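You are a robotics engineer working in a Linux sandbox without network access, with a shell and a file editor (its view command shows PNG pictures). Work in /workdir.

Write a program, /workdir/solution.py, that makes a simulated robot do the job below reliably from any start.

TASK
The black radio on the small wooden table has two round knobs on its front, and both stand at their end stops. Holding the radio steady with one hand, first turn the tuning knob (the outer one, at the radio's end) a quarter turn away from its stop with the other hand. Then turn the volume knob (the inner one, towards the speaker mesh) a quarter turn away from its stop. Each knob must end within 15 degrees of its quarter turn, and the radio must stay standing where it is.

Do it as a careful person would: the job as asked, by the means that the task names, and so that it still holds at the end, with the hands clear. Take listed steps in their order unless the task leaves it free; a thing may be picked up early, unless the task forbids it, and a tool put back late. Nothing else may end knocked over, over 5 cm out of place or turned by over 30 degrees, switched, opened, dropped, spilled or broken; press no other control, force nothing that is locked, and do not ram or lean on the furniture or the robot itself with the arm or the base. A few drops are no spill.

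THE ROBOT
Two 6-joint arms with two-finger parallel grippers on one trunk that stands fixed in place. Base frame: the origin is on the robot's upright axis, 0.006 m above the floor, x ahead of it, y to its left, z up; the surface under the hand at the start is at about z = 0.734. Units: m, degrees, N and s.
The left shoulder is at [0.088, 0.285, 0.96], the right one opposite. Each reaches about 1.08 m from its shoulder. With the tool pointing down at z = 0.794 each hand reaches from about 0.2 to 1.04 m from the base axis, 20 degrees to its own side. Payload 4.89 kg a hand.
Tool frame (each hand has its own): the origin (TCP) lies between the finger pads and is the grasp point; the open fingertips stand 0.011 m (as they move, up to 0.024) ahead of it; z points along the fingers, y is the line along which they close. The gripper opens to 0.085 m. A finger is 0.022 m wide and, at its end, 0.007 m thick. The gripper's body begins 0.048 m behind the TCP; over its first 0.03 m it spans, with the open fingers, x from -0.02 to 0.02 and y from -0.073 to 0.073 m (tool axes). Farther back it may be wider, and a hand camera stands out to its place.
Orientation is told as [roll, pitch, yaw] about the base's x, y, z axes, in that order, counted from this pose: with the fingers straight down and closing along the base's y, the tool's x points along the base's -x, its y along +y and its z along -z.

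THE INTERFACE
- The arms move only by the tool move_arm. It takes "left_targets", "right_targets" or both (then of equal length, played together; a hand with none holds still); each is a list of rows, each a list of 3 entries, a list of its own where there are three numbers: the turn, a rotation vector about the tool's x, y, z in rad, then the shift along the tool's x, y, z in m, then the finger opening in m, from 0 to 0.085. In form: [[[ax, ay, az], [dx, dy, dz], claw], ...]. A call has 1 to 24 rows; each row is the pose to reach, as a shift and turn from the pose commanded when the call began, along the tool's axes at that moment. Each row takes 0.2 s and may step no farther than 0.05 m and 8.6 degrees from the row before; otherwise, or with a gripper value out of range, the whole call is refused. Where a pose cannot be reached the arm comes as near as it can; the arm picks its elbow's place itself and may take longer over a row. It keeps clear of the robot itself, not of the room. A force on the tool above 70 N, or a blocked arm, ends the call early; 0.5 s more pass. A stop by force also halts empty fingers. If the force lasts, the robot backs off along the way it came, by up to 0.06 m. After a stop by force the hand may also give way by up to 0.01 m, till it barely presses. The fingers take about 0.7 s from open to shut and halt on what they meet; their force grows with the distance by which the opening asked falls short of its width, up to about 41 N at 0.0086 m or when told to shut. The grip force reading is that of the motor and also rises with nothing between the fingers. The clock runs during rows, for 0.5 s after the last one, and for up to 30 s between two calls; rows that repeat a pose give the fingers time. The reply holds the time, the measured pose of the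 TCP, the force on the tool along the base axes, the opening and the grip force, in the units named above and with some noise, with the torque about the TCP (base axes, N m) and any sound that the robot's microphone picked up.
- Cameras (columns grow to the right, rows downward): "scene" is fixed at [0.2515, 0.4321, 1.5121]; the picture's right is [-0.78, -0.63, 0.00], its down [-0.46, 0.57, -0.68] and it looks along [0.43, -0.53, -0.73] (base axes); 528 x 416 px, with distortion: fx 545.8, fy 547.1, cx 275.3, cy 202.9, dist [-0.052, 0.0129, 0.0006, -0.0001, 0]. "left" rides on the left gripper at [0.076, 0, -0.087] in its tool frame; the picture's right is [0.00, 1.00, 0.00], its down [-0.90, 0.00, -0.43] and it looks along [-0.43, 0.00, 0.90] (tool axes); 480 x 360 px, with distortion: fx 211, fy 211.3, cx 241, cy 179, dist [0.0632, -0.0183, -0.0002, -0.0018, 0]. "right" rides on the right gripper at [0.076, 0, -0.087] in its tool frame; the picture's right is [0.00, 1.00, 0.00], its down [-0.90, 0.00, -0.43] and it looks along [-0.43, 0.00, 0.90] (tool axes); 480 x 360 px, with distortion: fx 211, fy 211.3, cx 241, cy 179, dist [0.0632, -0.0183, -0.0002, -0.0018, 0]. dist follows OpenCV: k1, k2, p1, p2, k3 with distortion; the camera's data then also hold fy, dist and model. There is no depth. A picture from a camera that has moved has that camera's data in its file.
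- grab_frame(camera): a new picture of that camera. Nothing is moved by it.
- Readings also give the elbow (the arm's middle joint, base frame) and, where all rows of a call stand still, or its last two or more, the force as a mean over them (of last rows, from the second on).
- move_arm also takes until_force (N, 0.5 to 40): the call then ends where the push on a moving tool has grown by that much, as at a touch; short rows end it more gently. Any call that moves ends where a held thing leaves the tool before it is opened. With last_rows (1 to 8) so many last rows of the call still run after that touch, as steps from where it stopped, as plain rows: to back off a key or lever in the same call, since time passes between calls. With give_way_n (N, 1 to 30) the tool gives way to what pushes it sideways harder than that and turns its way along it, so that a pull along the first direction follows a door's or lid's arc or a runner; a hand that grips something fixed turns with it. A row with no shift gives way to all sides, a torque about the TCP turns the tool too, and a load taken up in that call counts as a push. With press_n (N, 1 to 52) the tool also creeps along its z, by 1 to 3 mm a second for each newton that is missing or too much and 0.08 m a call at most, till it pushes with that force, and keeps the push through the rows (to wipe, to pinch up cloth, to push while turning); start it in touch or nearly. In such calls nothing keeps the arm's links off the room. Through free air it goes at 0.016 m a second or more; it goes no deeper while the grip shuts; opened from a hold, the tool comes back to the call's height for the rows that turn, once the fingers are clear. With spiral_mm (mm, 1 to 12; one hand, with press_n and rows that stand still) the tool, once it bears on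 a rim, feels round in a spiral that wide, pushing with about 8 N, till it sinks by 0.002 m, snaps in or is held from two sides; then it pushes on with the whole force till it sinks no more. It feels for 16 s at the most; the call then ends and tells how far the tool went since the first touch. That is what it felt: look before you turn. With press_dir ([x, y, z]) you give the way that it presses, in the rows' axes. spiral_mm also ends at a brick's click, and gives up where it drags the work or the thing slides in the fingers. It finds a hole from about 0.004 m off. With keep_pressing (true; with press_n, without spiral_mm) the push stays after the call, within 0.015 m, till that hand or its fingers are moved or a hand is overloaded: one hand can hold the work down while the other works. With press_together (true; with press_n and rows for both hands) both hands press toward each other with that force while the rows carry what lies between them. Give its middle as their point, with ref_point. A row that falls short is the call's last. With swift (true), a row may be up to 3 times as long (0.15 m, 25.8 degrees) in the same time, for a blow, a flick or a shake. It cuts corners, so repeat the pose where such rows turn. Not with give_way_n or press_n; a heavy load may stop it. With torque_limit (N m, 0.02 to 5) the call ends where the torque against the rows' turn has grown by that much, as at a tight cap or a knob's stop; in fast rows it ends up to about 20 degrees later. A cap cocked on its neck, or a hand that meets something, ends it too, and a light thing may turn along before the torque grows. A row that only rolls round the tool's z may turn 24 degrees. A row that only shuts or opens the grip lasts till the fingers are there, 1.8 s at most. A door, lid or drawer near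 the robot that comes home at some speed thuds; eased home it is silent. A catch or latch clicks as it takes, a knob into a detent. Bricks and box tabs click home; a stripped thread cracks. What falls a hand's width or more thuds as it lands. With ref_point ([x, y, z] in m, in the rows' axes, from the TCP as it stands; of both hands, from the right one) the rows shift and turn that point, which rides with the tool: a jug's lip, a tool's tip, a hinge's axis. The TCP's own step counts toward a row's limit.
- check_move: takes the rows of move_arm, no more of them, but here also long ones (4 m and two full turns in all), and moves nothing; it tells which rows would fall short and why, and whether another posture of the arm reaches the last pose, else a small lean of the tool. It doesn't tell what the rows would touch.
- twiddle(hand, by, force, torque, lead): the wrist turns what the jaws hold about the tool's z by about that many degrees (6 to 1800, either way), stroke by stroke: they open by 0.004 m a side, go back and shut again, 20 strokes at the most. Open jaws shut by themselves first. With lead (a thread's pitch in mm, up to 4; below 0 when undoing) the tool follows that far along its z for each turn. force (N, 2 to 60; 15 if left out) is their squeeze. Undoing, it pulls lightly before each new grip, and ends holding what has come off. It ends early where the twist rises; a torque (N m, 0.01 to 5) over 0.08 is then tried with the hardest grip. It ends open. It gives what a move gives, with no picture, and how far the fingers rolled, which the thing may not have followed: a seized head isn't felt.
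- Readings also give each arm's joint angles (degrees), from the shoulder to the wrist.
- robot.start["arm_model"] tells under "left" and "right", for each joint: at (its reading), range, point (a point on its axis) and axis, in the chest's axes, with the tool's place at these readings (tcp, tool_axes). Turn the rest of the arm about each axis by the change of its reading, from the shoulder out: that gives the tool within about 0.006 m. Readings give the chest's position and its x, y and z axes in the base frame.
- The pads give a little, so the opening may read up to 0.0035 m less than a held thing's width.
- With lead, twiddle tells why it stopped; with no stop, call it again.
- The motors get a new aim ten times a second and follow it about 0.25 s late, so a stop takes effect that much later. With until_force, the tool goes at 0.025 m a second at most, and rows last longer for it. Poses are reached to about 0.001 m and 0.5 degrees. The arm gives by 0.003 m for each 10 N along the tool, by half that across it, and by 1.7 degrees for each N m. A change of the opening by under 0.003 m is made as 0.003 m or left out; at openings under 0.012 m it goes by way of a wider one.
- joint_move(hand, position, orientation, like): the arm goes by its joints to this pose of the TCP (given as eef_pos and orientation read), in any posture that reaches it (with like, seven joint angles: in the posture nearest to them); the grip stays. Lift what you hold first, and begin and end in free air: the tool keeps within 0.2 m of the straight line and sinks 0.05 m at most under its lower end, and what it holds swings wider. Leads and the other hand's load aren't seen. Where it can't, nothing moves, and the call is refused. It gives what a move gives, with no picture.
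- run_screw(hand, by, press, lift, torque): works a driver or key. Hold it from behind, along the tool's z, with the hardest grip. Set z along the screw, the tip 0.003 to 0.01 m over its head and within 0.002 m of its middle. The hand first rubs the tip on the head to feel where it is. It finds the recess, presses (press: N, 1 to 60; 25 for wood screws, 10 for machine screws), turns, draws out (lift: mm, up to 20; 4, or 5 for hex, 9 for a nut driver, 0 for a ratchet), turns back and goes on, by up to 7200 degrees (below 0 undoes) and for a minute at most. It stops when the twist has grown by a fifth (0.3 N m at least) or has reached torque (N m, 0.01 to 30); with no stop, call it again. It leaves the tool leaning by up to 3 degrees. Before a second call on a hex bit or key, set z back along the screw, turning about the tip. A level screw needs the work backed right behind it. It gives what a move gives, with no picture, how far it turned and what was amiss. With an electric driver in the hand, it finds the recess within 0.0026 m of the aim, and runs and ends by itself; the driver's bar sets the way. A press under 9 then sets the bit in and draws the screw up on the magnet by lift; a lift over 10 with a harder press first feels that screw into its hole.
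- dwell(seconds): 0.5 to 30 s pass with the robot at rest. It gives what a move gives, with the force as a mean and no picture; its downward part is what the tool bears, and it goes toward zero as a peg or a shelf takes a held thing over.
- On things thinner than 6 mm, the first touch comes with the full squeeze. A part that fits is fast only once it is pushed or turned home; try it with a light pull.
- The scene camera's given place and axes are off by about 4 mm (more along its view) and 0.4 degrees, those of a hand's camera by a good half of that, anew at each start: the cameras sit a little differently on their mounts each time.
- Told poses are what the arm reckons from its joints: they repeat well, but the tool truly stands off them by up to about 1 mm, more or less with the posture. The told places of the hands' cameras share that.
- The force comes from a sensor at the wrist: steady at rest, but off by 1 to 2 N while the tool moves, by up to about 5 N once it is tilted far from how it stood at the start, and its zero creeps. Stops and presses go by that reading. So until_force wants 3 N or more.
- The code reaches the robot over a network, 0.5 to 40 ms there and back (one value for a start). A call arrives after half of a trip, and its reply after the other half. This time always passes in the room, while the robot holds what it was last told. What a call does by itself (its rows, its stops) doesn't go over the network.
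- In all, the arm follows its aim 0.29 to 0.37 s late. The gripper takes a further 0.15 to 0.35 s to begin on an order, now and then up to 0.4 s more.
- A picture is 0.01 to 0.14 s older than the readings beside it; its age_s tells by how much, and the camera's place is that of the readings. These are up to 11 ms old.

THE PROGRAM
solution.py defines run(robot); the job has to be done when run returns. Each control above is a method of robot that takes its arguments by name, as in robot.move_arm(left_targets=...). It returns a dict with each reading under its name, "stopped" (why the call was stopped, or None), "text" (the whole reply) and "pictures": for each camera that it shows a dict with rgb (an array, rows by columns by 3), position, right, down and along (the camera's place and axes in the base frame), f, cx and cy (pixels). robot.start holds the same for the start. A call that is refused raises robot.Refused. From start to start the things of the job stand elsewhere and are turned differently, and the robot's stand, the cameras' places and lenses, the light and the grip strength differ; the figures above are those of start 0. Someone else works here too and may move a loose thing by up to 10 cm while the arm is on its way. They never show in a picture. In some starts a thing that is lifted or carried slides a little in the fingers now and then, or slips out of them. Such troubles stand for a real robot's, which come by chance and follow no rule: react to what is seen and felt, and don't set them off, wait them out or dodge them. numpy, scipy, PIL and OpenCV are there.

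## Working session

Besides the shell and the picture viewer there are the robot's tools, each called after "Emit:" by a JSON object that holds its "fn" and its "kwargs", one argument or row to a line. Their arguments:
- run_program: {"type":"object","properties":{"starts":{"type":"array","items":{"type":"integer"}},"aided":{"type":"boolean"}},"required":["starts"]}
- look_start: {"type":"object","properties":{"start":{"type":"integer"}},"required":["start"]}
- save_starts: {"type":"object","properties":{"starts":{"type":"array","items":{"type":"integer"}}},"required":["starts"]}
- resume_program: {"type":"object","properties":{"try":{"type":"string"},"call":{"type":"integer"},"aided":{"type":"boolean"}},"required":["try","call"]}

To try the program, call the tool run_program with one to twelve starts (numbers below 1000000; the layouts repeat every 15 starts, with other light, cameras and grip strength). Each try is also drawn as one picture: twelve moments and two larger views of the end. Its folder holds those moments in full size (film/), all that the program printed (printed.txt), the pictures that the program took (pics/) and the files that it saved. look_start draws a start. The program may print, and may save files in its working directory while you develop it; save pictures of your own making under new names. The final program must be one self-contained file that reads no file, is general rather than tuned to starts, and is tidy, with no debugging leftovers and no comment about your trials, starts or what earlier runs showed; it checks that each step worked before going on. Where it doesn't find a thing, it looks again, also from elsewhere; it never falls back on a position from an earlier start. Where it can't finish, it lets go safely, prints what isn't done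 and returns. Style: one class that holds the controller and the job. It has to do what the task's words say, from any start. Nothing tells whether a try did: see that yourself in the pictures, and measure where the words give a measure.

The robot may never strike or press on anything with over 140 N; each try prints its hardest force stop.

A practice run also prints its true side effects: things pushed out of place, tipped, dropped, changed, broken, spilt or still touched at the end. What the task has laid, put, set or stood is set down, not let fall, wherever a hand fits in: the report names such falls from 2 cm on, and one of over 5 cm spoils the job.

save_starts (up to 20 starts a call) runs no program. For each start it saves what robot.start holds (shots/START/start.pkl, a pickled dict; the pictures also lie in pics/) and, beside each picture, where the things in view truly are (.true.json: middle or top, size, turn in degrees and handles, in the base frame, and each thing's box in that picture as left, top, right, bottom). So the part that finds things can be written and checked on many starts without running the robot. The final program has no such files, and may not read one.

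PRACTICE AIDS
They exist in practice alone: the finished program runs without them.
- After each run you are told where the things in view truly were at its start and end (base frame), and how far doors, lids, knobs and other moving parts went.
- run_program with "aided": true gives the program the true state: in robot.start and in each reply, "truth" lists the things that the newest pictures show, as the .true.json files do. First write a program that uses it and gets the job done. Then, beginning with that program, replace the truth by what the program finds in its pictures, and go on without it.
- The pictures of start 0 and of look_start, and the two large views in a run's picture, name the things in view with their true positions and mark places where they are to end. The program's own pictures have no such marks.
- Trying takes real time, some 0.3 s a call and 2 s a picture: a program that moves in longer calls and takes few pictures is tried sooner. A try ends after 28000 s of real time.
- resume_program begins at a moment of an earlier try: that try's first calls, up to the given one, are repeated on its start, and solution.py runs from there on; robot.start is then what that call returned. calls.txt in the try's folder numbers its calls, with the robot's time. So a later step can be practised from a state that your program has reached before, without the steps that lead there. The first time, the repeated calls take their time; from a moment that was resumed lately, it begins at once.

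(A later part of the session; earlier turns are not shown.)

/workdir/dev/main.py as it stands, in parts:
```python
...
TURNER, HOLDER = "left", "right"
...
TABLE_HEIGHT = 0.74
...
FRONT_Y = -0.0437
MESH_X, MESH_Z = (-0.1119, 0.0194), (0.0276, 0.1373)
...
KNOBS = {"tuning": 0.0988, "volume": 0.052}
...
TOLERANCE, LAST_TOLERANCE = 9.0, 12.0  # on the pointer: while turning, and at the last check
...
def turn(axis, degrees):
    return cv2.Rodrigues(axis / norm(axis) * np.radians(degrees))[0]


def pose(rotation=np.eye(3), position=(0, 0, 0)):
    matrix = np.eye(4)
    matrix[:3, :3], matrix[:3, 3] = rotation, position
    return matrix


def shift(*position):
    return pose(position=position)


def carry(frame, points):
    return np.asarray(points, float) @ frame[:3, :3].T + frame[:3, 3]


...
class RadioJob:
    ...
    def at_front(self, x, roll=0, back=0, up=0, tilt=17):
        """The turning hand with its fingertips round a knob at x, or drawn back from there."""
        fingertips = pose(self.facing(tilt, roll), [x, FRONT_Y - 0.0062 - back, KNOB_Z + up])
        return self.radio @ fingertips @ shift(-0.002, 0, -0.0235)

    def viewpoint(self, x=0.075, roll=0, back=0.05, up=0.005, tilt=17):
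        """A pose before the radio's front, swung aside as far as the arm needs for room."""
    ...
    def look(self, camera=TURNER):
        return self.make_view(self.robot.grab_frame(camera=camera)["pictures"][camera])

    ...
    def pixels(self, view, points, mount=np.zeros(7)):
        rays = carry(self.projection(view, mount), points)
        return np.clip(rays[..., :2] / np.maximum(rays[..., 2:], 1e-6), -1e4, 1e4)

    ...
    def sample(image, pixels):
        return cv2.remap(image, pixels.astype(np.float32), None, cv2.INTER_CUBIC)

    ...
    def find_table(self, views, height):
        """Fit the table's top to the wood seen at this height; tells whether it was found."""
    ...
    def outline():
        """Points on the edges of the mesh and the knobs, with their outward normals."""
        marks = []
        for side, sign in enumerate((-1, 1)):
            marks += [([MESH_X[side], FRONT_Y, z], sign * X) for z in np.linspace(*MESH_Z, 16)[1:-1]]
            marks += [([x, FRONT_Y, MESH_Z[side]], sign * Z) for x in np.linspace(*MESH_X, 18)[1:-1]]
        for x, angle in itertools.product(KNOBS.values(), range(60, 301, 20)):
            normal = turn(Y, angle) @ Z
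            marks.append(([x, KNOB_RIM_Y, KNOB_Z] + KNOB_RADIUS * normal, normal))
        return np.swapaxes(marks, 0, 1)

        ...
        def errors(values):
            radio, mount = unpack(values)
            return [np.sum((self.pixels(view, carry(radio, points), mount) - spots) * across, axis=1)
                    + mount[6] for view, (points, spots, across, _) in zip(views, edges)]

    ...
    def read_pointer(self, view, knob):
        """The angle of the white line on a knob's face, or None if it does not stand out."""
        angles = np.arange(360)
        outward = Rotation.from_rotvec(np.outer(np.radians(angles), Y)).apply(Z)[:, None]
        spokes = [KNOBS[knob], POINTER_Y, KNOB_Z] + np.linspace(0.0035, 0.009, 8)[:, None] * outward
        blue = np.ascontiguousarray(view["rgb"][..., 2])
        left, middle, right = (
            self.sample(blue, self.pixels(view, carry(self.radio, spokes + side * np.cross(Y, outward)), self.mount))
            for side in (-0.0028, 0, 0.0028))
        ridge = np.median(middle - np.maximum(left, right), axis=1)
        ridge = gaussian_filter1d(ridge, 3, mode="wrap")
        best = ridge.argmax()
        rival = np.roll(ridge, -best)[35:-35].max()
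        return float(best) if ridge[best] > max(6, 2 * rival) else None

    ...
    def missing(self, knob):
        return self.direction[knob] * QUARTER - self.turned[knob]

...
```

Emit:
{"fn": "run_program", "kwargs": {
  "starts": [14,15,17,21,24,20]
}}

```text
start 14: the program ran to its end; ended at 134 s after 78 calls; force stops 0; side effects: none; picture: runs/009_start14/film.png
truly, at the start (base frame, m): radio middle [0.631, 0.009, 0.842], turned -151.0 degrees; radio tuning knob middle [0.52, 0.007, 0.802], turned to 0.0 degrees (shut 0.0, open 270.0); radio volume knob middle [0.561, 0.029, 0.802], turned to 0.0 degrees (shut 0.0, open 270.0)
truly, at the end (base frame, m): radio middle [0.632, 0.009, 0.842], turned -152.0 degrees; radio tuning knob middle [0.52, 0.007, 0.802], turned to 90.0 degrees (shut 0.0, open 270.0); radio volume knob middle [0.561, 0.029, 0.802], turned to 90.0 degrees (shut 0.0, open 270.0)
truly, parts that move: radio tuning knob turns from 0 (shut) to 270 (open) degrees: 0 at the start, 0 to 90.2 on the way, 90 at the end; radio volume knob turns from 0 (shut) to 270 (open) degrees: 0 at the start, 0 to 90 on the way, 90 at the end
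MODE shift_before_plan
Interrupted: the radio is no longer seen where it stood.
Done: tuning knob turned by 86 degrees, volume knob turned by 87 degrees

start 15: the program ran to its end; ended at 120 s after 68 calls; force stops 0; side effects: none; picture: runs/009_start15/film.png
truly, at the start (base frame, m): radio middle [0.734, 0.01, 0.846], turned -152.0 degrees; radio tuning knob middle [0.623, 0.01, 0.806], turned to 0.0 degrees (shut 0.0, open 270.0); radio volume knob middle [0.664, 0.032, 0.806], turned to 0.0 degrees (shut 0.0, open 270.0); back door lever middle [0.772, 0.552, 1.031], turned to -0.0 degrees (shut 0.0, open 40.0); back door middle [0.59, 0.776, 1.009], turned to 0.0 degrees (shut 0.0, open 100.0)
truly, at the end (base frame, m): radio middle [0.734, 0.01, 0.846], turned -152.0 degrees; radio tuning knob middle [0.623, 0.01, 0.806], turned to 90.0 degrees (shut 0.0, open 270.0); radio volume knob middle [0.664, 0.032, 0.806], turned to 89.7 degrees (shut 0.0, open 270.0)
truly, parts that move: radio tuning knob turns from 0 (shut) to 270 (open) degrees: 0 at the start, 0 to 90.1 on the way, 90 at the end; radio volume knob turns from 0 (shut) to 270 (open) degrees: 0 at the start, 0 to 89.7 on the way, 89.7 at the end; back door lever turns from 0 (shut) to 40 (open) degrees: -0 at the start, -0 to -0 on the way, -0 at the end; back door turns from 0 (shut) to 100 (open) degrees: 0 at the start, 0 to 0 on the way, 0 at the end
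MODE shift_in_calib
Interrupted: the radio is no longer seen where it stood.
Done: tuning knob turned by 92 degrees, volume knob turned by 96 degrees

start 17: the program ran to its end; ended at 160 s after 94 calls; force stops 0; side effects: none; picture: runs/009_start17/film.png
truly, at the start (base frame, m): radio middle [0.643, -0.118, 0.827], turned -149.0 degrees; radio tuning knob middle [0.532, -0.126, 0.787], turned to 0.0 degrees (shut 0.0, open 270.0); radio volume knob middle [0.572, -0.101, 0.787], turned to 0.0 degrees (shut 0.0, open 270.0)
truly, at the end (base frame, m): radio middle [0.643, -0.119, 0.827], turned -149.0 degrees; radio tuning knob middle [0.532, -0.126, 0.787], turned to 89.9 degrees (shut 0.0, open 270.0); radio volume knob middle [0.572, -0.102, 0.787], turned to 90.2 degrees (shut 0.0, open 270.0)
truly, parts that move: radio tuning knob turns from 0 (shut) to 270 (open) degrees: 0 at the start, 0 to 89.9 on the way, 89.9 at the end; radio volume knob turns from 0 (shut) to 270 (open) degrees: 0 at the start, 0 to 90.3 on the way, 90.2 at the end
MODE midturn
Interrupted: injected mid-turn.
Done: tuning knob turned by 87 degrees, volume knob turned by 90 degrees

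start 21: the program ran to its end; ended at 144 s after 79 calls; force stops 0; side effects: none; picture: runs/009_start21/film.png
truly, at the start (base frame, m): radio middle [0.926, 0.107, 0.841], turned -139.0 degrees; radio tuning knob middle [0.817, 0.081, 0.801], turned to 0.0 degrees (shut 0.0, open 270.0); radio volume knob middle [0.853, 0.112, 0.801], turned to 0.0 degrees (shut 0.0, open 270.0)
truly, at the end (base frame, m): radio middle [0.926, 0.106, 0.841], turned -139.0 degrees; radio tuning knob middle [0.817, 0.081, 0.801], turned to 90.0 degrees (shut 0.0, open 270.0); radio volume knob middle [0.853, 0.111, 0.801], turned to 90.1 degrees (shut 0.0, open 270.0)
truly, parts that move: radio tuning knob turns from 0 (shut) to 270 (open) degrees: 0 at the start, 0 to 90.3 on the way, 90 at the end; radio volume knob turns from 0 (shut) to 270 (open) degrees: 0 at the start, 0 to 90.2 on the way, 90.1 at the end
MODE wrongway
Done: tuning knob turned by 89 degrees, volume knob turned by 90 degrees

start 24: the program ran to its end; ended at 140 s after 78 calls; force stops 0; side effects: none; picture: runs/009_start24/film.png
truly, at the start (base frame, m): radio middle [0.852, -0.086, 0.828], turned -130.0 degrees; radio tuning knob middle [0.749, -0.129, 0.788], turned to 0.0 degrees (shut 0.0, open 270.0); radio volume knob middle [0.78, -0.093, 0.788], turned to 0.0 degrees (shut 0.0, open 270.0)
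truly, at the end (base frame, m): radio middle [0.854, -0.087, 0.828], turned -130.0 degrees; radio tuning knob middle [0.751, -0.129, 0.788], turned to 90.0 degrees (shut 0.0, open 270.0); radio volume knob middle [0.781, -0.093, 0.788], turned to 90.4 degrees (shut 0.0, open 270.0)
truly, parts that move: radio tuning knob turns from 0 (shut) to 270 (open) degrees: 0 at the start, 0 to 90 on the way, 90 at the end; radio volume knob turns from 0 (shut) to 270 (open) degrees: 0 at the start, 0 to 90.5 on the way, 90.4 at the end
MODE wrongway
Done: tuning knob turned by 90 degrees, volume knob turned by 92 degrees

start 20: the program ran to its end; ended at 166 s after 95 calls; force stops 0; side effects: none; picture: runs/009_start20/film.png
truly, at the start (base frame, m): radio middle [0.759, -0.214, 0.831], turned -138.0 degrees; radio tuning knob middle [0.651, -0.241, 0.79], turned to 0.0 degrees (shut 0.0, open 270.0); radio volume knob middle [0.686, -0.21, 0.79], turned to 0.0 degrees (shut 0.0, open 270.0)
truly, at the end (base frame, m): radio middle [0.759, -0.215, 0.831], turned -138.0 degrees; radio tuning knob middle [0.651, -0.243, 0.79], turned to 90.1 degrees (shut 0.0, open 270.0); radio volume knob middle [0.686, -0.211, 0.79], turned to 89.9 degrees (shut 0.0, open 270.0)
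truly, parts that move: radio tuning knob turns from 0 (shut) to 270 (open) degrees: 0 at the start, 0 to 90.7 on the way, 90.1 at the end; radio volume knob turns from 0 (shut) to 270 (open) degrees: 0 at the start, 0 to 89.9 on the way, 89.9 at the end
MODE midturn
Interrupted: injected mid-turn.
Done: tuning knob turned by 86 degrees, volume knob turned by 89 degrees
```

```bash
cd /workdir && grep -n "stroke" runs/009_start21/trace.txt | cut -c1-260 | head -40; cat dev/t_ptr2.py; cd dev; python t_ptr2.py '../runs/00[89]*' | tail -30
```

```text
18:53.6 L try_move/stroke w 0.0364 0.0119 LF -0.9 -0.8 0.5 LT -0.09 -0.08 -0.12 RF -0.6 -1.7 0.7 RT 0.01 0.07 -0.02  
19:55.3 L set_jaws/stroke w 0.0273 0.0119 LF -3.5 -1.1 2.2 LT 0.07 -0.06 -0.05 RF -0.5 -2.5 0.3 RT -0.03 -0.24 -0.13  
20:56.6 L set_jaws/stroke w 0.0273 0.0119 LF -3.6 -0.8 2.2 LT 0.01 -0.06 0.00 RF 0.2 -2.8 0.2 RT -0.06 -0.28 -0.07  
21:58.6 L stroke/turn_knob w 0.0269 0.0119 LF -2.7 -0.3 2.2 LT -0.08 -0.10 -0.14 RF 1.0 -2.5 0.8 RT 0.01 -0.10 -0.04 stopped in row 6 (left hand): the torque grew by the amount asked; the commanded pose is now the measured one 
26:70.0 L try_move/stroke w 0.0364 0.0119 LF -1.5 -0.4 0.9 LT -0.16 -0.03 -0.19 RF 0.1 -2.3 0.8 RT -0.07 -0.30 -0.05  
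27:71.9 L set_jaws/stroke w 0.0273 0.0119 LF -0.4 0.0 1.2 LT -0.24 -0.02 -0.17 RF -0.0 -2.3 0.8 RT -0.00 -0.08 -0.01  
28:73.2 L set_jaws/stroke w 0.0273 0.0119 LF -0.0 0.1 1.1 LT -0.22 -0.02 -0.10 RF -0.5 -2.0 0.7 RT 0.01 0.09 0.00  
29:75.9 L stroke/turn_knob w 0.0273 0.0119 LF -0.8 -1.0 0.7 LT -0.02 -0.07 -0.29 RF -0.8 -1.7 0.6 RT -0.01 0.13 -0.01  
30:78.6 L stroke/turn_knob w 0.0273 0.0119 LF -0.3 0.3 0.3 LT -0.09 -0.08 -0.22 RF -0.3 -2.4 0.7 RT -0.06 -0.25 -0.09  
31:81.3 L stroke/turn_knob w 0.0273 0.0119 LF -0.3 -0.4 0.4 LT -0.21 -0.06 -0.21 RF 0.2 -2.2 0.7 RT 0.04 0.09 0.04  ['heard: click']
37:94.2 L try_move/stroke w 0.0367 0.0119 LF -0.4 -0.7 0.3 LT -0.07 -0.06 -0.05 RF -0.2 -2.1 0.4 RT -0.01 0.03 -0.02  
38:96.2 L set_jaws/stroke w 0.0273 0.0119 LF 0.3 -0.8 0.2 LT -0.22 -0.03 -0.20 RF -0.1 -1.8 0.5 RT -0.01 -0.03 -0.01  
39:97.5 L set_jaws/stroke w 0.0273 0.0119 LF 1.0 -1.4 0.4 LT 0.05 -0.07 0.07 RF -1.9 -0.9 0.6 RT -0.10 -0.22 -0.12  
40:99.6 L stroke/turn_knob w 0.0269 0.0119 LF -0.3 -0.4 1.7 LT -0.01 -0.11 -0.14 RF -0.5 -2.1 0.7 RT 0.00 0.09 -0.02 stopped in row 6 (left hand): the torque grew by the amount asked; the commanded pose is now the measured one 
45:110.8 L try_move/stroke w 0.0364 0.0119 LF -2.0 -0.4 0.7 LT -0.15 -0.07 -0.25 RF -1.3 -1.9 0.8 RT -0.05 -0.20 -0.08  
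46:112.8 L set_jaws/stroke w 0.0273 0.0119 LF 0.5 -1.0 1.9 LT -0.02 -0.08 -0.36 RF -1.3 -1.9 0.6 RT -0.09 -0.11 -0.01  
47:114.0 L set_jaws/stroke w 0.0273 0.0119 LF 0.7 -1.2 1.9 LT -0.14 -0.07 -0.29 RF -0.3 -2.1 0.6 RT -0.09 0.08 0.06  
48:116.8 L stroke/turn_knob w 0.0273 0.0119 LF -0.9 -0.6 0.9 LT -0.07 -0.06 -0.17 RF -0.6 -2.1 0.7 RT -0.09 -0.28 -0.07  
49:119.5 L stroke/turn_knob w 0.0273 0.0119 LF -0.0 -0.9 0.7 LT -0.19 -0.06 -0.34 RF -0.8 -1.9 0.8 RT 0.00 0.09 -0.02  
50:122.2 L stroke/turn_knob w 0.0273 0.0119 LF 0.3 -3.0 0.3 LT -0.07 -0.06 -0.20 RF -1.0 -1.5 0.5 RT -0.04 -0.09 -0.06  ['heard: click']
import pickle,numpy as np,main,glob,sys
from main import *
j=RadioJob.__new__(RadioJob);D=[]
for f in sorted(glob.glob(sys.argv[1]+'/log.pkl')):
    for l in pickle.load(open(f,'rb')):
        if 'measure_knob' in l['who']:
            j.mount=l['mount'];v=j.make_view(l['pic'])
            if j.fit_radio([v],l['radio']): D.append((v,j.radio,j.mount))
for y in (-.0598,-.0601,-.0604,-.0608):
    main.POINTER_Y=y;A=[]
    for v,j.radio,j.mount in D: A+=[j.read_pointer(v,k) for k in KNOBS]
    A=(np.array(A,float)+180)%360-180;a=A[A<45];b=A[A>45];print(y,len(A),np.isnan(A).sum(),a.mean().round(1),a.min(),a.max(),b.mean().round(1),b.min(),b.max())
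-0.0598 228 0 0.3 -3.0 32.0 90.7 86.0 96.0
-0.0601 228 0 0.4 -3.0 30.0 88.8 84.0 94.0
-0.0604 228 0 0.5 -2.0 29.0 87.0 83.0 92.0
-0.0608 228 0 0.8 -2.0 27.0 84.4 80.0 89.0
```

```bash
cd /workdir && awk 'length>100{print FILENAME":"FNR": "length": "$0}' dev/main.py; python -m pyflakes dev/main.py 2>&1 | head
```

```text
dev/main.py:48: 101: STROKES = (((-45, 45), 0), ((-23, 23), 0.01), ((0, 46), 0.012), ((-46, 0), 0.012), ((20, 51), 0.016))
dev/main.py:337: 103:         return max((pose(turn(Z, yaw) @ straight[:3, :3], straight[:3, 3]) for yaw in (0, 10, 20, 30)),
dev/main.py:352: 109:             work = [self.viewpoint()] + [self.at_front(x, roll, back) for x, back, roll in itertools.product(
dev/main.py:457: 107:             plane = projection @ np.column_stack([cell * corner[:, 0], -cell * corner[:, 2], corner[:, 3]])
dev/main.py:463: 107:             found.append((score, corner @ shift(column * cell - x[0, 0], -FRONT_Y, -row * cell - z[0, 0])))
dev/main.py:471: 101:             marks += [([MESH_X[side], FRONT_Y, z], sign * X) for z in np.linspace(*MESH_Z, 16)[1:-1]]
dev/main.py:472: 101:             marks += [([x, FRONT_Y, MESH_Z[side]], sign * Z) for x in np.linspace(*MESH_X, 18)[1:-1]]
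dev/main.py:496: 103:         distance = steps[peak] + 0.125 * (before - after) / np.minimum(before - 2 * top + after, -1e-6)
dev/main.py:513: 101:             return [np.sum((self.pixels(view, carry(radio, points), mount) - spots) * across, axis=1)
dev/main.py:522: 104:             values = least_squares(residuals, values, loss="cauchy", f_scale=reach / 5, x_scale=0.003).x
dev/main.py:524: 113:         if any(np.sum(abs(error) < 0.8) < max(20, 0.65 * seen[3]) for error, seen in zip(errors(values), edges)):
dev/main.py:537: 117:             self.sample(blue, self.pixels(view, carry(self.radio, spokes + side * np.cross(Y, outward)), self.mount))
dev/main.py:551: 106:             if not self.find_table([self.look(name) for name in ("scene", TURNER, HOLDER)], TABLE_HEIGHT):
dev/main.py:625: 111:         poses = [self.at_front(x, roll) for roll in np.linspace(first, last, 2 + int(abs(last - first) / 3.8))]
dev/main.py:691: 107:         left = [f"the {knob} knob's quarter turn" for knob in KNOBS if abs(self.missing(knob)) > TOLERANCE]
python3.13: No module named pyflakes
```

```bash
cd /workdir && python - <<'EOF'
s=open('dev/main.py').read()
def rep(a,b):
    global s
    assert s.count(a)==1,(s.count(a),a)
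    s=s.replace(a,b)
rep("STROKES = (((-45, 45), 0), ((-23, 23), 0.01), ((0, 46), 0.012), ((-46, 0), 0.012), ((20, 51), 0.016))",
    "STROKES = (((-45, 45), 0), ((-23, 23), 0.01), ((0, 46), 0.012), ((-46, 0), 0.012),\n           ((20, 51), 0.016))")
rep("""        return max((pose(turn(Z, yaw) @ straight[:3, :3], straight[:3, 3]) for yaw in (0, 10, 20, 30)),
                   key=room)
""","""        swung = [pose(turn(Z, yaw) @ straight[:3, :3], straight[:3, 3]) for yaw in (0, 10, 20, 30)]
        return max(swung, key=room)
""")
rep("""            work = [self.viewpoint()] + [self.at_front(x, roll, back) for x, back, roll in itertools.product(
                KNOBS.values(), (0.03, 0), np.linspace(*rolls, 3))]
""","""            places = itertools.product(KNOBS.values(), (0.03, 0), np.linspace(*rolls, 3))
            work = [self.viewpoint()] + [self.at_front(x, roll, back) for x, back, roll in places]
""")
rep("""            plane = projection @ np.column_stack([cell * corner[:, 0], -cell * corner[:, 2], corner[:, 3]])
""","""            plane = projection @ (corner[:, [0, 2, 3]] * [cell, -cell, 1])
""")
rep("""            found.append((score, corner @ shift(column * cell - x[0, 0], -FRONT_Y, -row * cell - z[0, 0])))
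""","""            origin = shift(column * cell - x[0, 0], -FRONT_Y, -row * cell - z[0, 0])
            found.append((score, corner @ origin))
""")
rep("""        marks = []
        for side, sign in enumerate((-1, 1)):
            marks += [([MESH_X[side], FRONT_Y, z], sign * X) for z in np.linspace(*MESH_Z, 16)[1:-1]]
            marks += [([x, FRONT_Y, MESH_Z[side]], sign * Z) for x in np.linspace(*MESH_X, 18)[1:-1]]
""","""        marks = []
        columns, rows = np.linspace(*MESH_X, 18)[1:-1], np.linspace(*MESH_Z, 16)[1:-1]
        for side, sign in enumerate((-1, 1)):
            marks += [([MESH_X[side], FRONT_Y, z], sign * X) for z in rows]
            marks += [([x, FRONT_Y, MESH_Z[side]], sign * Z) for x in columns]
""")
rep("""        distance = steps[peak] + 0.125 * (before - after) / np.minimum(before - 2 * top + after, -1e-6)
""","""        bend = np.minimum(before - 2 * top + after, -1e-6)
        distance = steps[peak] + 0.125 * (before - after) / bend
""")
rep("""            return [np.sum((self.pixels(view, carry(radio, points), mount) - spots) * across, axis=1)
""","""            return [((self.pixels(view, carry(radio, points), mount) - spots) * across).sum(axis=1)
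""")
rep("""            values = least_squares(residuals, values, loss="cauchy", f_scale=reach / 5, x_scale=0.003).x
""","""            values = least_squares(residuals, values, loss="cauchy", f_scale=reach / 5,
                                   x_scale=0.003).x
""")
rep("""        if any(np.sum(abs(error) < 0.8) < max(20, 0.65 * seen[3]) for error, seen in zip(errors(values), edges)):
            self.mount = old_mount
            return False
""","""        for error, (*_, in_view) in zip(errors(values), edges):
            if np.sum(abs(error) < 0.8) < max(20, 0.65 * in_view):
                self.mount = old_mount
                return False
""")
rep("""        left, middle, right = (
            self.sample(blue, self.pixels(view, carry(self.radio, spokes + side * np.cross(Y, outward)), self.mount))
            for side in (-0.0028, 0, 0.0028))
""","""        aside = 0.0028 * np.cross(Y, outward)
        left, middle, right = (
            self.sample(blue, self.pixels(view, carry(self.radio, points), self.mount))
            for points in (spokes - aside, spokes, spokes + aside))
""")
rep("""            if not self.find_table([self.look(name) for name in ("scene", TURNER, HOLDER)], TABLE_HEIGHT):
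""","""            views = [self.look(camera) for camera in ("scene", TURNER, HOLDER)]
            if not self.find_table(views, TABLE_HEIGHT):
""")
rep("""        poses = [self.at_front(x, roll) for roll in np.linspace(first, last, 2 + int(abs(last - first) / 3.8))]
""","""        rolls = np.linspace(first, last, 2 + int(abs(last - first) / 3.8))
        poses = [self.at_front(x, roll) for roll in rolls]
""")
rep("""        left = [f"the {knob} knob's quarter turn" for knob in KNOBS if abs(self.missing(knob)) > TOLERANCE]
        print("Not done:", ", ".join(left) or "the last check of the radio")
""","""        undone = [f"the {knob} knob's quarter turn" for knob in KNOBS
                  if abs(self.missing(knob)) > TOLERANCE]
        print("Not done:", ", ".join(undone) or "the last check of the radio")
""")
open('dev/main.py','w').write(s)
EOF
awk 'length>100' dev/main.py; cp dev/main.py solution.py; python -c "import ast;ast.parse(open('solution.py').read())"; grep -n "open(\|pickle\|truth" solution.py
```

```text
(no output)
```

Emit:
{"fn": "run_program", "kwargs": {
  "starts": [1500,2501,3502,4503,5509,6504,7505,8507,9508,10514,11511,12522]
}}

```text
start 1500: the program ran to its end; ended at 114 s after 60 calls; force stops 0; side effects: none; picture: runs/010_start1500/film.png
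truly, at the start (base frame, m): radio middle [0.734, 0.01, 0.845], turned -152.0 degrees; radio tuning knob middle [0.623, 0.01, 0.805], turned to 0.0 degrees (shut 0.0, open 270.0); radio volume knob middle [0.664, 0.032, 0.805], turned to 0.0 degrees (shut 0.0, open 270.0); back door lever middle [0.772, 0.552, 1.03], turned to -0.0 degrees (shut 0.0, open 40.0); back door middle [0.59, 0.776, 1.008], turned to 0.0 degrees (shut 0.0, open 100.0)
truly, at the end (base frame, m): radio middle [0.734, 0.01, 0.845], turned -153.0 degrees; radio tuning knob middle [0.623, 0.01, 0.805], turned to 90.0 degrees (shut 0.0, open 270.0); radio volume knob middle [0.664, 0.031, 0.805], turned to 90.0 degrees (shut 0.0, open 270.0)
truly, parts that move: radio tuning knob turns from 0 (shut) to 270 (open) degrees: 0 at the start, 0 to 90 on the way, 90 at the end; radio volume knob turns from 0 (shut) to 270 (open) degrees: 0 at the start, 0 to 90 on the way, 90 at the end; back door lever turns from 0 (shut) to 40 (open) degrees: -0 at the start, -0 to -0 on the way, -0 at the end; back door turns from 0 (shut) to 100 (open) degrees: 0 at the start, 0 to 0 on the way, 0 at the end
Done: tuning knob turned by 91 degrees, volume knob turned by 92 degrees

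start 2501: the program ran to its end; ended at 106 s after 60 calls; force stops 0; side effects: none; picture: runs/010_start2501/film.png
truly, at the start (base frame, m): radio middle [0.672, -0.003, 0.841], turned -131.0 degrees; radio tuning knob middle [0.568, -0.044, 0.801], turned to 0.0 degrees (shut 0.0, open 270.0); radio volume knob middle [0.599, -0.009, 0.801], turned to 0.0 degrees (shut 0.0, open 270.0); back door lever middle [0.772, 0.658, 1.026], turned to -0.0 degrees (shut 0.0, open 40.0)
truly, at the end (base frame, m): radio middle [0.673, -0.004, 0.841], turned -132.0 degrees; radio tuning knob middle [0.569, -0.044, 0.801], turned to 90.0 degrees (shut 0.0, open 270.0); radio volume knob middle [0.6, -0.009, 0.801], turned to 90.3 degrees (shut 0.0, open 270.0)
truly, parts that move: radio tuning knob turns from 0 (shut) to 270 (open) degrees: 0 at the start, 0 to 90.2 on the way, 90 at the end; radio volume knob turns from 0 (shut) to 270 (open) degrees: 0 at the start, 0 to 90.5 on the way, 90.3 at the end; back door lever turns from 0 (shut) to 40 (open) degrees: -0 at the start, -0 to -0 on the way, -0 at the end
Done: tuning knob turned by 88 degrees, volume knob turned by 88 degrees

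start 3502: the program ran to its end; ended at 105 s after 60 calls; force stops 0; side effects: none; picture: runs/010_start3502/film.png
truly, at the start (base frame, m): radio middle [0.659, -0.033, 0.844], turned -128.0 degrees; radio tuning knob middle [0.558, -0.079, 0.804], turned to 0.0 degrees (shut 0.0, open 270.0); radio volume knob middle [0.587, -0.042, 0.804], turned to 0.0 degrees (shut 0.0, open 270.0)
truly, at the end (base frame, m): radio middle [0.66, -0.034, 0.844], turned -128.0 degrees; radio tuning knob middle [0.558, -0.079, 0.804], turned to 90.1 degrees (shut 0.0, open 270.0); radio volume knob middle [0.587, -0.042, 0.804], turned to 90.2 degrees (shut 0.0, open 270.0)
truly, parts that move: radio tuning knob turns from 0 (shut) to 270 (open) degrees: 0 at the start, 0 to 90.5 on the way, 90.1 at the end; radio volume knob turns from 0 (shut) to 270 (open) degrees: 0 at the start, 0 to 90.2 on the way, 90.2 at the end
Done: tuning knob turned by 90 degrees, volume knob turned by 91 degrees

start 4503: the program ran to its end; ended at 109 s after 61 calls; force stops 0; side effects: none; picture: runs/010_start4503/film.png
truly, at the start (base frame, m): radio middle [0.785, -0.211, 0.836], turned -136.0 degrees; radio tuning knob middle [0.678, -0.244, 0.795], turned to 0.0 degrees (shut 0.0, open 270.0); radio volume knob middle [0.711, -0.211, 0.795], turned to 0.0 degrees (shut 0.0, open 270.0)
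truly, at the end (base frame, m): radio middle [0.785, -0.212, 0.836], turned -136.0 degrees; radio tuning knob middle [0.678, -0.244, 0.795], turned to 90.0 degrees (shut 0.0, open 270.0); radio volume knob middle [0.712, -0.211, 0.795], turned to 90.0 degrees (shut 0.0, open 270.0)
truly, parts that move: radio tuning knob turns from 0 (shut) to 270 (open) degrees: 0 at the start, 0 to 90 on the way, 90 at the end; radio volume knob turns from 0 (shut) to 270 (open) degrees: 0 at the start, 0 to 90 on the way, 90 at the end
Done: tuning knob turned by 88 degrees, volume knob turned by 90 degrees

start 5509: the program ran to its end; ended at 106 s after 60 calls; force stops 0; side effects: none; picture: runs/010_start5509/film.png
truly, at the start (base frame, m): radio middle [0.71, -0.11, 0.837], turned -136.0 degrees; radio tuning knob middle [0.603, -0.142, 0.797], turned to 0.0 degrees (shut 0.0, open 270.0); radio volume knob middle [0.636, -0.109, 0.797], turned to 0.0 degrees (shut 0.0, open 270.0)
truly, at the end (base frame, m): radio middle [0.71, -0.11, 0.837], turned -136.0 degrees; radio tuning knob middle [0.603, -0.142, 0.797], turned to 90.0 degrees (shut 0.0, open 270.0); radio volume knob middle [0.637, -0.109, 0.797], turned to 90.2 degrees (shut 0.0, open 270.0)
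truly, parts that move: radio tuning knob turns from 0 (shut) to 270 (open) degrees: 0 at the start, 0 to 90 on the way, 90 at the end; radio volume knob turns from 0 (shut) to 270 (open) degrees: 0 at the start, 0 to 90.2 on the way, 90.2 at the end
Done: tuning knob turned by 90 degrees, volume knob turned by 91 degrees

start 6504: the program ran to its end; ended at 110 s after 60 calls; force stops 0; side effects: none; picture: runs/010_start6504/film.png
truly, at the start (base frame, m): radio middle [0.853, -0.086, 0.828], turned -130.0 degrees; radio tuning knob middle [0.75, -0.128, 0.788], turned to 0.0 degrees (shut 0.0, open 270.0); radio volume knob middle [0.78, -0.092, 0.788], turned to 0.0 degrees (shut 0.0, open 270.0)
truly, at the end (base frame, m): radio middle [0.854, -0.087, 0.828], turned -130.0 degrees; radio tuning knob middle [0.751, -0.13, 0.788], turned to 90.0 degrees (shut 0.0, open 270.0); radio volume knob middle [0.781, -0.094, 0.788], turned to 90.0 degrees (shut 0.0, open 270.0)
truly, parts that move: radio tuning knob turns from 0 (shut) to 270 (open) degrees: 0 at the start, 0 to 90.1 on the way, 90 at the end; radio volume knob turns from 0 (shut) to 270 (open) degrees: 0 at the start, 0 to 90 on the way, 90 at the end
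Done: tuning knob turned by 91 degrees, volume knob turned by 93 degrees

start 7505: the program ran to its end; ended at 108 s after 60 calls; force stops 0; side effects: none; picture: runs/010_start7505/film.png
truly, at the start (base frame, m): radio middle [0.759, -0.214, 0.829], turned -138.0 degrees; radio tuning knob middle [0.651, -0.241, 0.789], turned to 0.0 degrees (shut 0.0, open 270.0); radio volume knob middle [0.686, -0.21, 0.789], turned to 0.0 degrees (shut 0.0, open 270.0)
truly, at the end (base frame, m): radio middle [0.759, -0.214, 0.829], turned -138.0 degrees; radio tuning knob middle [0.651, -0.242, 0.789], turned to 90.0 degrees (shut 0.0, open 270.0); radio volume knob middle [0.686, -0.21, 0.789], turned to 90.1 degrees (shut 0.0, open 270.0)
truly, parts that move: radio tuning knob turns from 0 (shut) to 270 (open) degrees: 0 at the start, 0 to 90 on the way, 90 at the end; radio volume knob turns from 0 (shut) to 270 (open) degrees: 0 at the start, 0 to 90.1 on the way, 90.1 at the end
Done: tuning knob turned by 89 degrees, volume knob turned by 90 degrees

start 8507: the program ran to its end; ended at 102 s after 60 calls; force stops 0; side effects: none; picture: runs/010_start8507/film.png
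truly, at the start (base frame, m): radio middle [0.643, -0.118, 0.827], turned -149.0 degrees; radio tuning knob middle [0.532, -0.126, 0.787], turned to 0.0 degrees (shut 0.0, open 270.0); radio volume knob middle [0.572, -0.101, 0.787], turned to 0.0 degrees (shut 0.0, open 270.0)
truly, at the end (base frame, m): radio middle [0.643, -0.118, 0.827], turned -148.0 degrees; radio tuning knob middle [0.532, -0.126, 0.787], turned to 90.0 degrees (shut 0.0, open 270.0); radio volume knob middle [0.572, -0.102, 0.787], turned to 90.0 degrees (shut 0.0, open 270.0)
truly, parts that move: radio tuning knob turns from 0 (shut) to 270 (open) degrees: 0 at the start, 0 to 90.1 on the way, 90 at the end; radio volume knob turns from 0 (shut) to 270 (open) degrees: 0 at the start, 0 to 90 on the way, 90 at the end
Done: tuning knob turned by 89 degrees, volume knob turned by 90 degrees

start 9508: the program ran to its end; ended at 111 s after 61 calls; force stops 0; side effects: none; picture: runs/010_start9508/film.png
truly, at the start (base frame, m): radio middle [0.777, -0.142, 0.83], turned -138.0 degrees; radio tuning knob middle [0.669, -0.17, 0.79], turned to 0.0 degrees (shut 0.0, open 270.0); radio volume knob middle [0.704, -0.139, 0.79], turned to 0.0 degrees (shut 0.0, open 270.0)
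truly, at the end (base frame, m): radio middle [0.777, -0.142, 0.83], turned -138.0 degrees; radio tuning knob middle [0.669, -0.17, 0.79], turned to 90.0 degrees (shut 0.0, open 270.0); radio volume knob middle [0.704, -0.138, 0.79], turned to 90.1 degrees (shut 0.0, open 270.0)
truly, parts that move: radio tuning knob turns from 0 (shut) to 270 (open) degrees: 0 at the start, 0 to 90.3 on the way, 90 at the end; radio volume knob turns from 0 (shut) to 270 (open) degrees: 0 at the start, 0 to 90.1 on the way, 90.1 at the end
Done: tuning knob turned by 89 degrees, volume knob turned by 91 degrees

start 10514: the program ran to its end; ended at 107 s after 60 calls; force stops 0; side effects: none; picture: runs/010_start10514/film.png
truly, at the start (base frame, m): radio middle [0.631, 0.009, 0.837], turned -151.0 degrees; radio tuning knob middle [0.52, 0.007, 0.797], turned to 0.0 degrees (shut 0.0, open 270.0); radio volume knob middle [0.561, 0.029, 0.797], turned to 0.0 degrees (shut 0.0, open 270.0); back door lever middle [0.773, 0.594, 1.022], turned to -0.0 degrees (shut 0.0, open 40.0); back door middle [0.594, 0.821, 1.0], turned to 0.0 degrees (shut 0.0, open 100.0)
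truly, at the end (base frame, m): radio middle [0.632, 0.009, 0.837], turned -151.0 degrees; radio tuning knob middle [0.52, 0.007, 0.797], turned to 90.0 degrees (shut 0.0, open 270.0); radio volume knob middle [0.561, 0.029, 0.797], turned to 89.9 degrees (shut 0.0, open 270.0)
truly, parts that move: radio tuning knob turns from 0 (shut) to 270 (open) degrees: 0 at the start, 0 to 90 on the way, 90 at the end; radio volume knob turns from 0 (shut) to 270 (open) degrees: 0 at the start, 0 to 89.9 on the way, 89.9 at the end; back door lever turns from 0 (shut) to 40 (open) degrees: -0 at the start, -0 to -0 on the way, -0 at the end; back door turns from 0 (shut) to 100 (open) degrees: 0 at the start, 0 to 0 on the way, 0 at the end
Done: tuning knob turned by 85 degrees, volume knob turned by 88 degrees

start 11511: the program ran to its end; ended at 108 s after 61 calls; force stops 0; side effects: none; picture: runs/010_start11511/film.png
truly, at the start (base frame, m): radio middle [0.926, 0.107, 0.834], turned -139.0 degrees; radio tuning knob middle [0.817, 0.082, 0.793], turned to 0.0 degrees (shut 0.0, open 270.0); radio volume knob middle [0.853, 0.112, 0.793], turned to 0.0 degrees (shut 0.0, open 270.0); back door lever middle [0.7, 0.73, 1.018], turned to -0.0 degrees (shut 0.0, open 40.0)
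truly, at the end (base frame, m): radio middle [0.926, 0.107, 0.834], turned -139.0 degrees; radio tuning knob middle [0.817, 0.081, 0.793], turned to 90.0 degrees (shut 0.0, open 270.0); radio volume knob middle [0.853, 0.112, 0.793], turned to 90.1 degrees (shut 0.0, open 270.0)
truly, parts that move: radio tuning knob turns from 0 (shut) to 270 (open) degrees: 0 at the start, 0 to 90.2 on the way, 90 at the end; radio volume knob turns from 0 (shut) to 270 (open) degrees: 0 at the start, 0 to 90.1 on the way, 90.1 at the end; back door lever turns from 0 (shut) to 40 (open) degrees: -0 at the start, -0 to -0 on the way, -0 at the end
Done: tuning knob turned by 88 degrees, volume knob turned by 90 degrees

start 12522: the program ran to its end; ended at 108 s after 60 calls; force stops 0; side effects: none; picture: runs/010_start12522/film.png
truly, at the start (base frame, m): radio middle [0.821, 0.006, 0.837], turned -139.0 degrees; radio tuning knob middle [0.712, -0.021, 0.797], turned to 0.0 degrees (shut 0.0, open 270.0); radio volume knob middle [0.748, 0.01, 0.797], turned to 0.0 degrees (shut 0.0, open 270.0)
truly, at the end (base frame, m): radio middle [0.821, 0.006, 0.837], turned -139.0 degrees; radio tuning knob middle [0.713, -0.021, 0.797], turned to 90.0 degrees (shut 0.0, open 270.0); radio volume knob middle [0.748, 0.01, 0.797], turned to 90.1 degrees (shut 0.0, open 270.0)
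truly, parts that move: radio tuning knob turns from 0 (shut) to 270 (open) degrees: 0 at the start, 0 to 90 on the way, 90 at the end; radio volume knob turns from 0 (shut) to 270 (open) degrees: 0 at the start, 0 to 90.1 on the way, 90.1 at the end
Done: tuning knob turned by 89 degrees, volume knob turned by 93 degrees
```

Emit:
{"fn": "run_program", "kwargs": {
  "starts": [150001,300008,450010,61237,72840,83915,194729,205334,516186,627774,738453,849991]
}}

```text
start 150001: the program ran to its end; ended at 104 s after 60 calls; force stops 0; side effects: none; picture: runs/011_start150001/film.png
truly, at the start (base frame, m): radio middle [0.797, 0.162, 0.837], turned -131.0 degrees; radio tuning knob middle [0.693, 0.122, 0.797], turned to 0.0 degrees (shut 0.0, open 270.0); radio volume knob middle [0.724, 0.157, 0.797], turned to 0.0 degrees (shut 0.0, open 270.0)
truly, at the end (base frame, m): radio middle [0.797, 0.161, 0.837], turned -131.0 degrees; radio tuning knob middle [0.694, 0.119, 0.797], turned to 90.0 degrees (shut 0.0, open 270.0); radio volume knob middle [0.724, 0.155, 0.797], turned to 90.4 degrees (shut 0.0, open 270.0)
truly, parts that move: radio tuning knob turns from 0 (shut) to 270 (open) degrees: 0 at the start, 0 to 90 on the way, 90 at the end; radio volume knob turns from 0 (shut) to 270 (open) degrees: 0 at the start, 0 to 90.6 on the way, 90.4 at the end
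Done: tuning knob turned by 89 degrees, volume knob turned by 90 degrees

start 300008: the program ran to its end; ended at 109 s after 60 calls; force stops 0; side effects: none; picture: runs/011_start300008/film.png
truly, at the start (base frame, m): radio middle [0.888, 0.015, 0.841], turned -129.0 degrees; radio tuning knob middle [0.785, -0.03, 0.801], turned to 0.0 degrees (shut 0.0, open 270.0); radio volume knob middle [0.815, 0.007, 0.801], turned to 0.0 degrees (shut 0.0, open 270.0)
truly, at the end (base frame, m): radio middle [0.888, 0.015, 0.841], turned -129.0 degrees; radio tuning knob middle [0.786, -0.03, 0.801], turned to 90.1 degrees (shut 0.0, open 270.0); radio volume knob middle [0.815, 0.007, 0.801], turned to 89.9 degrees (shut 0.0, open 270.0)
truly, parts that move: radio tuning knob turns from 0 (shut) to 270 (open) degrees: 0 at the start, 0 to 90.5 on the way, 90.1 at the end; radio volume knob turns from 0 (shut) to 270 (open) degrees: 0 at the start, 0 to 89.9 on the way, 89.9 at the end
Done: tuning knob turned by 89 degrees, volume knob turned by 89 degrees

start 450010: the program ran to its end; ended at 109 s after 61 calls; force stops 0; side effects: none; picture: runs/011_start450010/film.png
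truly, at the start (base frame, m): radio middle [0.852, 0.148, 0.839], turned -119.0 degrees; radio tuning knob middle [0.759, 0.087, 0.799], turned to 0.0 degrees (shut 0.0, open 270.0); radio volume knob middle [0.782, 0.128, 0.799], turned to 0.0 degrees (shut 0.0, open 270.0)
truly, at the end (base frame, m): radio middle [0.853, 0.147, 0.839], turned -119.0 degrees; radio tuning knob middle [0.76, 0.087, 0.799], turned to 90.1 degrees (shut 0.0, open 270.0); radio volume knob middle [0.783, 0.127, 0.799], turned to 90.3 degrees (shut 0.0, open 270.0)
truly, parts that move: radio tuning knob turns from 0 (shut) to 270 (open) degrees: 0 at the start, 0 to 90.6 on the way, 90.1 at the end; radio volume knob turns from 0 (shut) to 270 (open) degrees: 0 at the start, 0 to 90.4 on the way, 90.3 at the end
Done: tuning knob turned by 92 degrees, volume knob turned by 95 degrees

start 61237: the program ran to its end; ended at 102 s after 60 calls; force stops 0; side effects: none; picture: runs/011_start61237/film.png
truly, at the start (base frame, m): radio middle [0.659, -0.033, 0.842], turned -128.0 degrees; radio tuning knob middle [0.558, -0.079, 0.802], turned to 0.0 degrees (shut 0.0, open 270.0); radio volume knob middle [0.587, -0.042, 0.802], turned to 0.0 degrees (shut 0.0, open 270.0)
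truly, at the end (base frame, m): radio middle [0.66, -0.034, 0.842], turned -128.0 degrees; radio tuning knob middle [0.558, -0.079, 0.802], turned to 89.9 degrees (shut 0.0, open 270.0); radio volume knob middle [0.587, -0.042, 0.802], turned to 90.0 degrees (shut 0.0, open 270.0)
truly, parts that move: radio tuning knob turns from 0 (shut) to 270 (open) degrees: 0 at the start, 0 to 89.9 on the way, 89.9 at the end; radio volume knob turns from 0 (shut) to 270 (open) degrees: 0 at the start, 0 to 90.1 on the way, 90 at the end
Done: tuning knob turned by 89 degrees, volume knob turned by 88 degrees

start 72840: the program ran to its end; ended at 111 s after 60 calls; force stops 0; side effects: none; picture: runs/011_start72840/film.png
truly, at the start (base frame, m): radio middle [0.734, 0.01, 0.827], turned -152.0 degrees; radio tuning knob middle [0.623, 0.01, 0.787], turned to 0.0 degrees (shut 0.0, open 270.0); radio volume knob middle [0.664, 0.032, 0.787], turned to 0.0 degrees (shut 0.0, open 270.0); back door lever middle [0.772, 0.552, 1.012], turned to -0.0 degrees (shut 0.0, open 40.0); back door middle [0.59, 0.776, 0.99], turned to 0.0 degrees (shut 0.0, open 100.0)
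truly, at the end (base frame, m): radio middle [0.734, 0.01, 0.827], turned -153.0 degrees; radio tuning knob middle [0.623, 0.01, 0.787], turned to 90.0 degrees (shut 0.0, open 270.0); radio volume knob middle [0.665, 0.031, 0.787], turned to 90.2 degrees (shut 0.0, open 270.0)
truly, parts that move: radio tuning knob turns from 0 (shut) to 270 (open) degrees: 0 at the start, 0 to 90.1 on the way, 90 at the end; radio volume knob turns from 0 (shut) to 270 (open) degrees: 0 at the start, 0 to 90.3 on the way, 90.2 at the end; back door lever turns from 0 (shut) to 40 (open) degrees: -0 at the start, -0 to -0 on the way, -0 at the end; back door turns from 0 (shut) to 100 (open) degrees: 0 at the start, 0 to 0 on the way, 0 at the end
Done: tuning knob turned by 90 degrees, volume knob turned by 94 degrees

start 83915: the program ran to its end; ended at 106 s after 60 calls; force stops 0; side effects: none; picture: runs/011_start83915/film.png
truly, at the start (base frame, m): radio middle [0.759, -0.214, 0.839], turned -138.0 degrees; radio tuning knob middle [0.651, -0.241, 0.799], turned to 0.0 degrees (shut 0.0, open 270.0); radio volume knob middle [0.686, -0.21, 0.799], turned to 0.0 degrees (shut 0.0, open 270.0)
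truly, at the end (base frame, m): radio middle [0.759, -0.214, 0.839], turned -138.0 degrees; radio tuning knob middle [0.651, -0.242, 0.799], turned to 90.0 degrees (shut 0.0, open 270.0); radio volume knob middle [0.686, -0.211, 0.799], turned to 90.4 degrees (shut 0.0, open 270.0)
truly, parts that move: radio tuning knob turns from 0 (shut) to 270 (open) degrees: 0 at the start, 0 to 90 on the way, 90 at the end; radio volume knob turns from 0 (shut) to 270 (open) degrees: 0 at the start, 0 to 90.5 on the way, 90.4 at the end
Done: tuning knob turned by 88 degrees, volume knob turned by 94 degrees

start 194729: the program ran to its end; ended at 106 s after 62 calls; force stops 0; side effects: none; picture: runs/011_start194729/film.png
truly, at the start (base frame, m): radio middle [0.631, 0.009, 0.831], turned -151.0 degrees; radio tuning knob middle [0.52, 0.007, 0.791], turned to 0.0 degrees (shut 0.0, open 270.0); radio volume knob middle [0.561, 0.029, 0.791], turned to 0.0 degrees (shut 0.0, open 270.0); back door middle [0.594, 0.821, 0.994], turned to 0.0 degrees (shut 0.0, open 100.0)
truly, at the end (base frame, m): radio middle [0.631, 0.009, 0.831], turned -151.0 degrees; radio tuning knob middle [0.52, 0.006, 0.791], turned to 90.0 degrees (shut 0.0, open 270.0); radio volume knob middle [0.561, 0.029, 0.791], turned to 89.9 degrees (shut 0.0, open 270.0)
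truly, parts that move: radio tuning knob turns from 0 (shut) to 270 (open) degrees: 0 at the start, 0 to 90.2 on the way, 90 at the end; radio volume knob turns from 0 (shut) to 270 (open) degrees: 0 at the start, 0 to 89.9 on the way, 89.9 at the end; back door turns from 0 (shut) to 100 (open) degrees: 0 at the start, 0 to 0 on the way, 0 at the end
Done: tuning knob turned by 91 degrees, volume knob turned by 90 degrees

start 205334: the program ran to its end; ended at 108 s after 60 calls; force stops 0; side effects: none; picture: runs/011_start205334/film.png
truly, at the start (base frame, m): radio middle [0.631, 0.009, 0.829], turned -151.0 degrees; radio tuning knob middle [0.52, 0.007, 0.789], turned to 0.0 degrees (shut 0.0, open 270.0); radio volume knob middle [0.561, 0.029, 0.789], turned to 0.0 degrees (shut 0.0, open 270.0); back door lever middle [0.773, 0.594, 1.014], turned to -0.0 degrees (shut 0.0, open 40.0)
truly, at the end (base frame, m): radio middle [0.632, 0.009, 0.829], turned -152.0 degrees; radio tuning knob middle [0.52, 0.007, 0.789], turned to 90.0 degrees (shut 0.0, open 270.0); radio volume knob middle [0.562, 0.029, 0.789], turned to 89.6 degrees (shut 0.0, open 270.0)
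truly, parts that move: radio tuning knob turns from 0 (shut) to 270 (open) degrees: 0 at the start, 0 to 90 on the way, 90 at the end; radio volume knob turns from 0 (shut) to 270 (open) degrees: 0 at the start, 0 to 89.6 on the way, 89.6 at the end; back door lever turns from 0 (shut) to 40 (open) degrees: -0 at the start, -0 to -0 on the way, -0 at the end
Done: tuning knob turned by 84 degrees, volume knob turned by 93 degrees

start 516186: the program ran to its end; ended at 106 s after 61 calls; force stops 0; side effects: none; picture: runs/011_start516186/film.png
truly, at the start (base frame, m): radio middle [0.926, 0.107, 0.828], turned -139.0 degrees; radio tuning knob middle [0.817, 0.082, 0.788], turned to 0.0 degrees (shut 0.0, open 270.0); radio volume knob middle [0.853, 0.112, 0.788], turned to 0.0 degrees (shut 0.0, open 270.0); back door lever middle [0.7, 0.73, 1.013], turned to -0.0 degrees (shut 0.0, open 40.0)
truly, at the end (base frame, m): radio middle [0.926, 0.107, 0.828], turned -139.0 degrees; radio tuning knob middle [0.817, 0.081, 0.788], turned to 90.0 degrees (shut 0.0, open 270.0); radio volume knob middle [0.853, 0.112, 0.788], turned to 90.1 degrees (shut 0.0, open 270.0)
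truly, parts that move: radio tuning knob turns from 0 (shut) to 270 (open) degrees: 0 at the start, 0 to 90 on the way, 90 at the end; radio volume knob turns from 0 (shut) to 270 (open) degrees: 0 at the start, 0 to 90.2 on the way, 90.1 at the end; back door lever turns from 0 (shut) to 40 (open) degrees: -0 at the start, -0 to -0 on the way, -0 at the end
Done: tuning knob turned by 88 degrees, volume knob turned by 90 degrees

start 627774: the program ran to its end; ended at 110 s after 61 calls; force stops 0; side effects: none; picture: runs/011_start627774/film.png
truly, at the start (base frame, m): radio middle [0.852, -0.086, 0.829], turned -130.0 degrees; radio tuning knob middle [0.749, -0.129, 0.789], turned to 0.0 degrees (shut 0.0, open 270.0); radio volume knob middle [0.78, -0.093, 0.789], turned to 0.0 degrees (shut 0.0, open 270.0)
truly, at the end (base frame, m): radio middle [0.853, -0.087, 0.829], turned -130.0 degrees; radio tuning knob middle [0.75, -0.13, 0.789], turned to 90.0 degrees (shut 0.0, open 270.0); radio volume knob middle [0.78, -0.094, 0.789], turned to 90.0 degrees (shut 0.0, open 270.0)
truly, parts that move: radio tuning knob turns from 0 (shut) to 270 (open) degrees: 0 at the start, 0 to 90 on the way, 90 at the end; radio volume knob turns from 0 (shut) to 270 (open) degrees: 0 at the start, 0 to 90.1 on the way, 90 at the end
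Done: tuning knob turned by 90 degrees, volume knob turned by 93 degrees

start 738453: the program ran to its end; ended at 109 s after 60 calls; force stops 0; side effects: none; picture: runs/011_start738453/film.png
truly, at the start (base frame, m): radio middle [0.785, -0.211, 0.841], turned -136.0 degrees; radio tuning knob middle [0.678, -0.244, 0.801], turned to 0.0 degrees (shut 0.0, open 270.0); radio volume knob middle [0.712, -0.211, 0.801], turned to 0.0 degrees (shut 0.0, open 270.0)
truly, at the end (base frame, m): radio middle [0.785, -0.211, 0.841], turned -136.0 degrees; radio tuning knob middle [0.678, -0.244, 0.801], turned to 90.0 degrees (shut 0.0, open 270.0); radio volume knob middle [0.712, -0.211, 0.801], turned to 90.1 degrees (shut 0.0, open 270.0)
truly, parts that move: radio tuning knob turns from 0 (shut) to 270 (open) degrees: 0 at the start, 0 to 90 on the way, 90 at the end; radio volume knob turns from 0 (shut) to 270 (open) degrees: 0 at the start, 0 to 90.1 on the way, 90.1 at the end
Done: tuning knob turned by 90 degrees, volume knob turned by 93 degrees

start 849991: the program ran to its end; ended at 109 s after 60 calls; force stops 0; side effects: none; picture: runs/011_start849991/film.png
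truly, at the start (base frame, m): radio middle [0.797, 0.162, 0.827], turned -131.0 degrees; radio tuning knob middle [0.693, 0.122, 0.787], turned to 0.0 degrees (shut 0.0, open 270.0); radio volume knob middle [0.724, 0.157, 0.787], turned to 0.0 degrees (shut 0.0, open 270.0)
truly, at the end (base frame, m): radio middle [0.797, 0.162, 0.827], turned -131.0 degrees; radio tuning knob middle [0.693, 0.122, 0.787], turned to 90.0 degrees (shut 0.0, open 270.0); radio volume knob middle [0.724, 0.157, 0.787], turned to 89.9 degrees (shut 0.0, open 270.0)
truly, parts that move: radio tuning knob turns from 0 (shut) to 270 (open) degrees: 0 at the start, 0 to 90.1 on the way, 90 at the end; radio volume knob turns from 0 (shut) to 270 (open) degrees: 0 at the start, 0 to 89.9 on the way, 89.9 at the end
Done: tuning knob turned by 86 degrees, volume knob turned by 89 degrees
```

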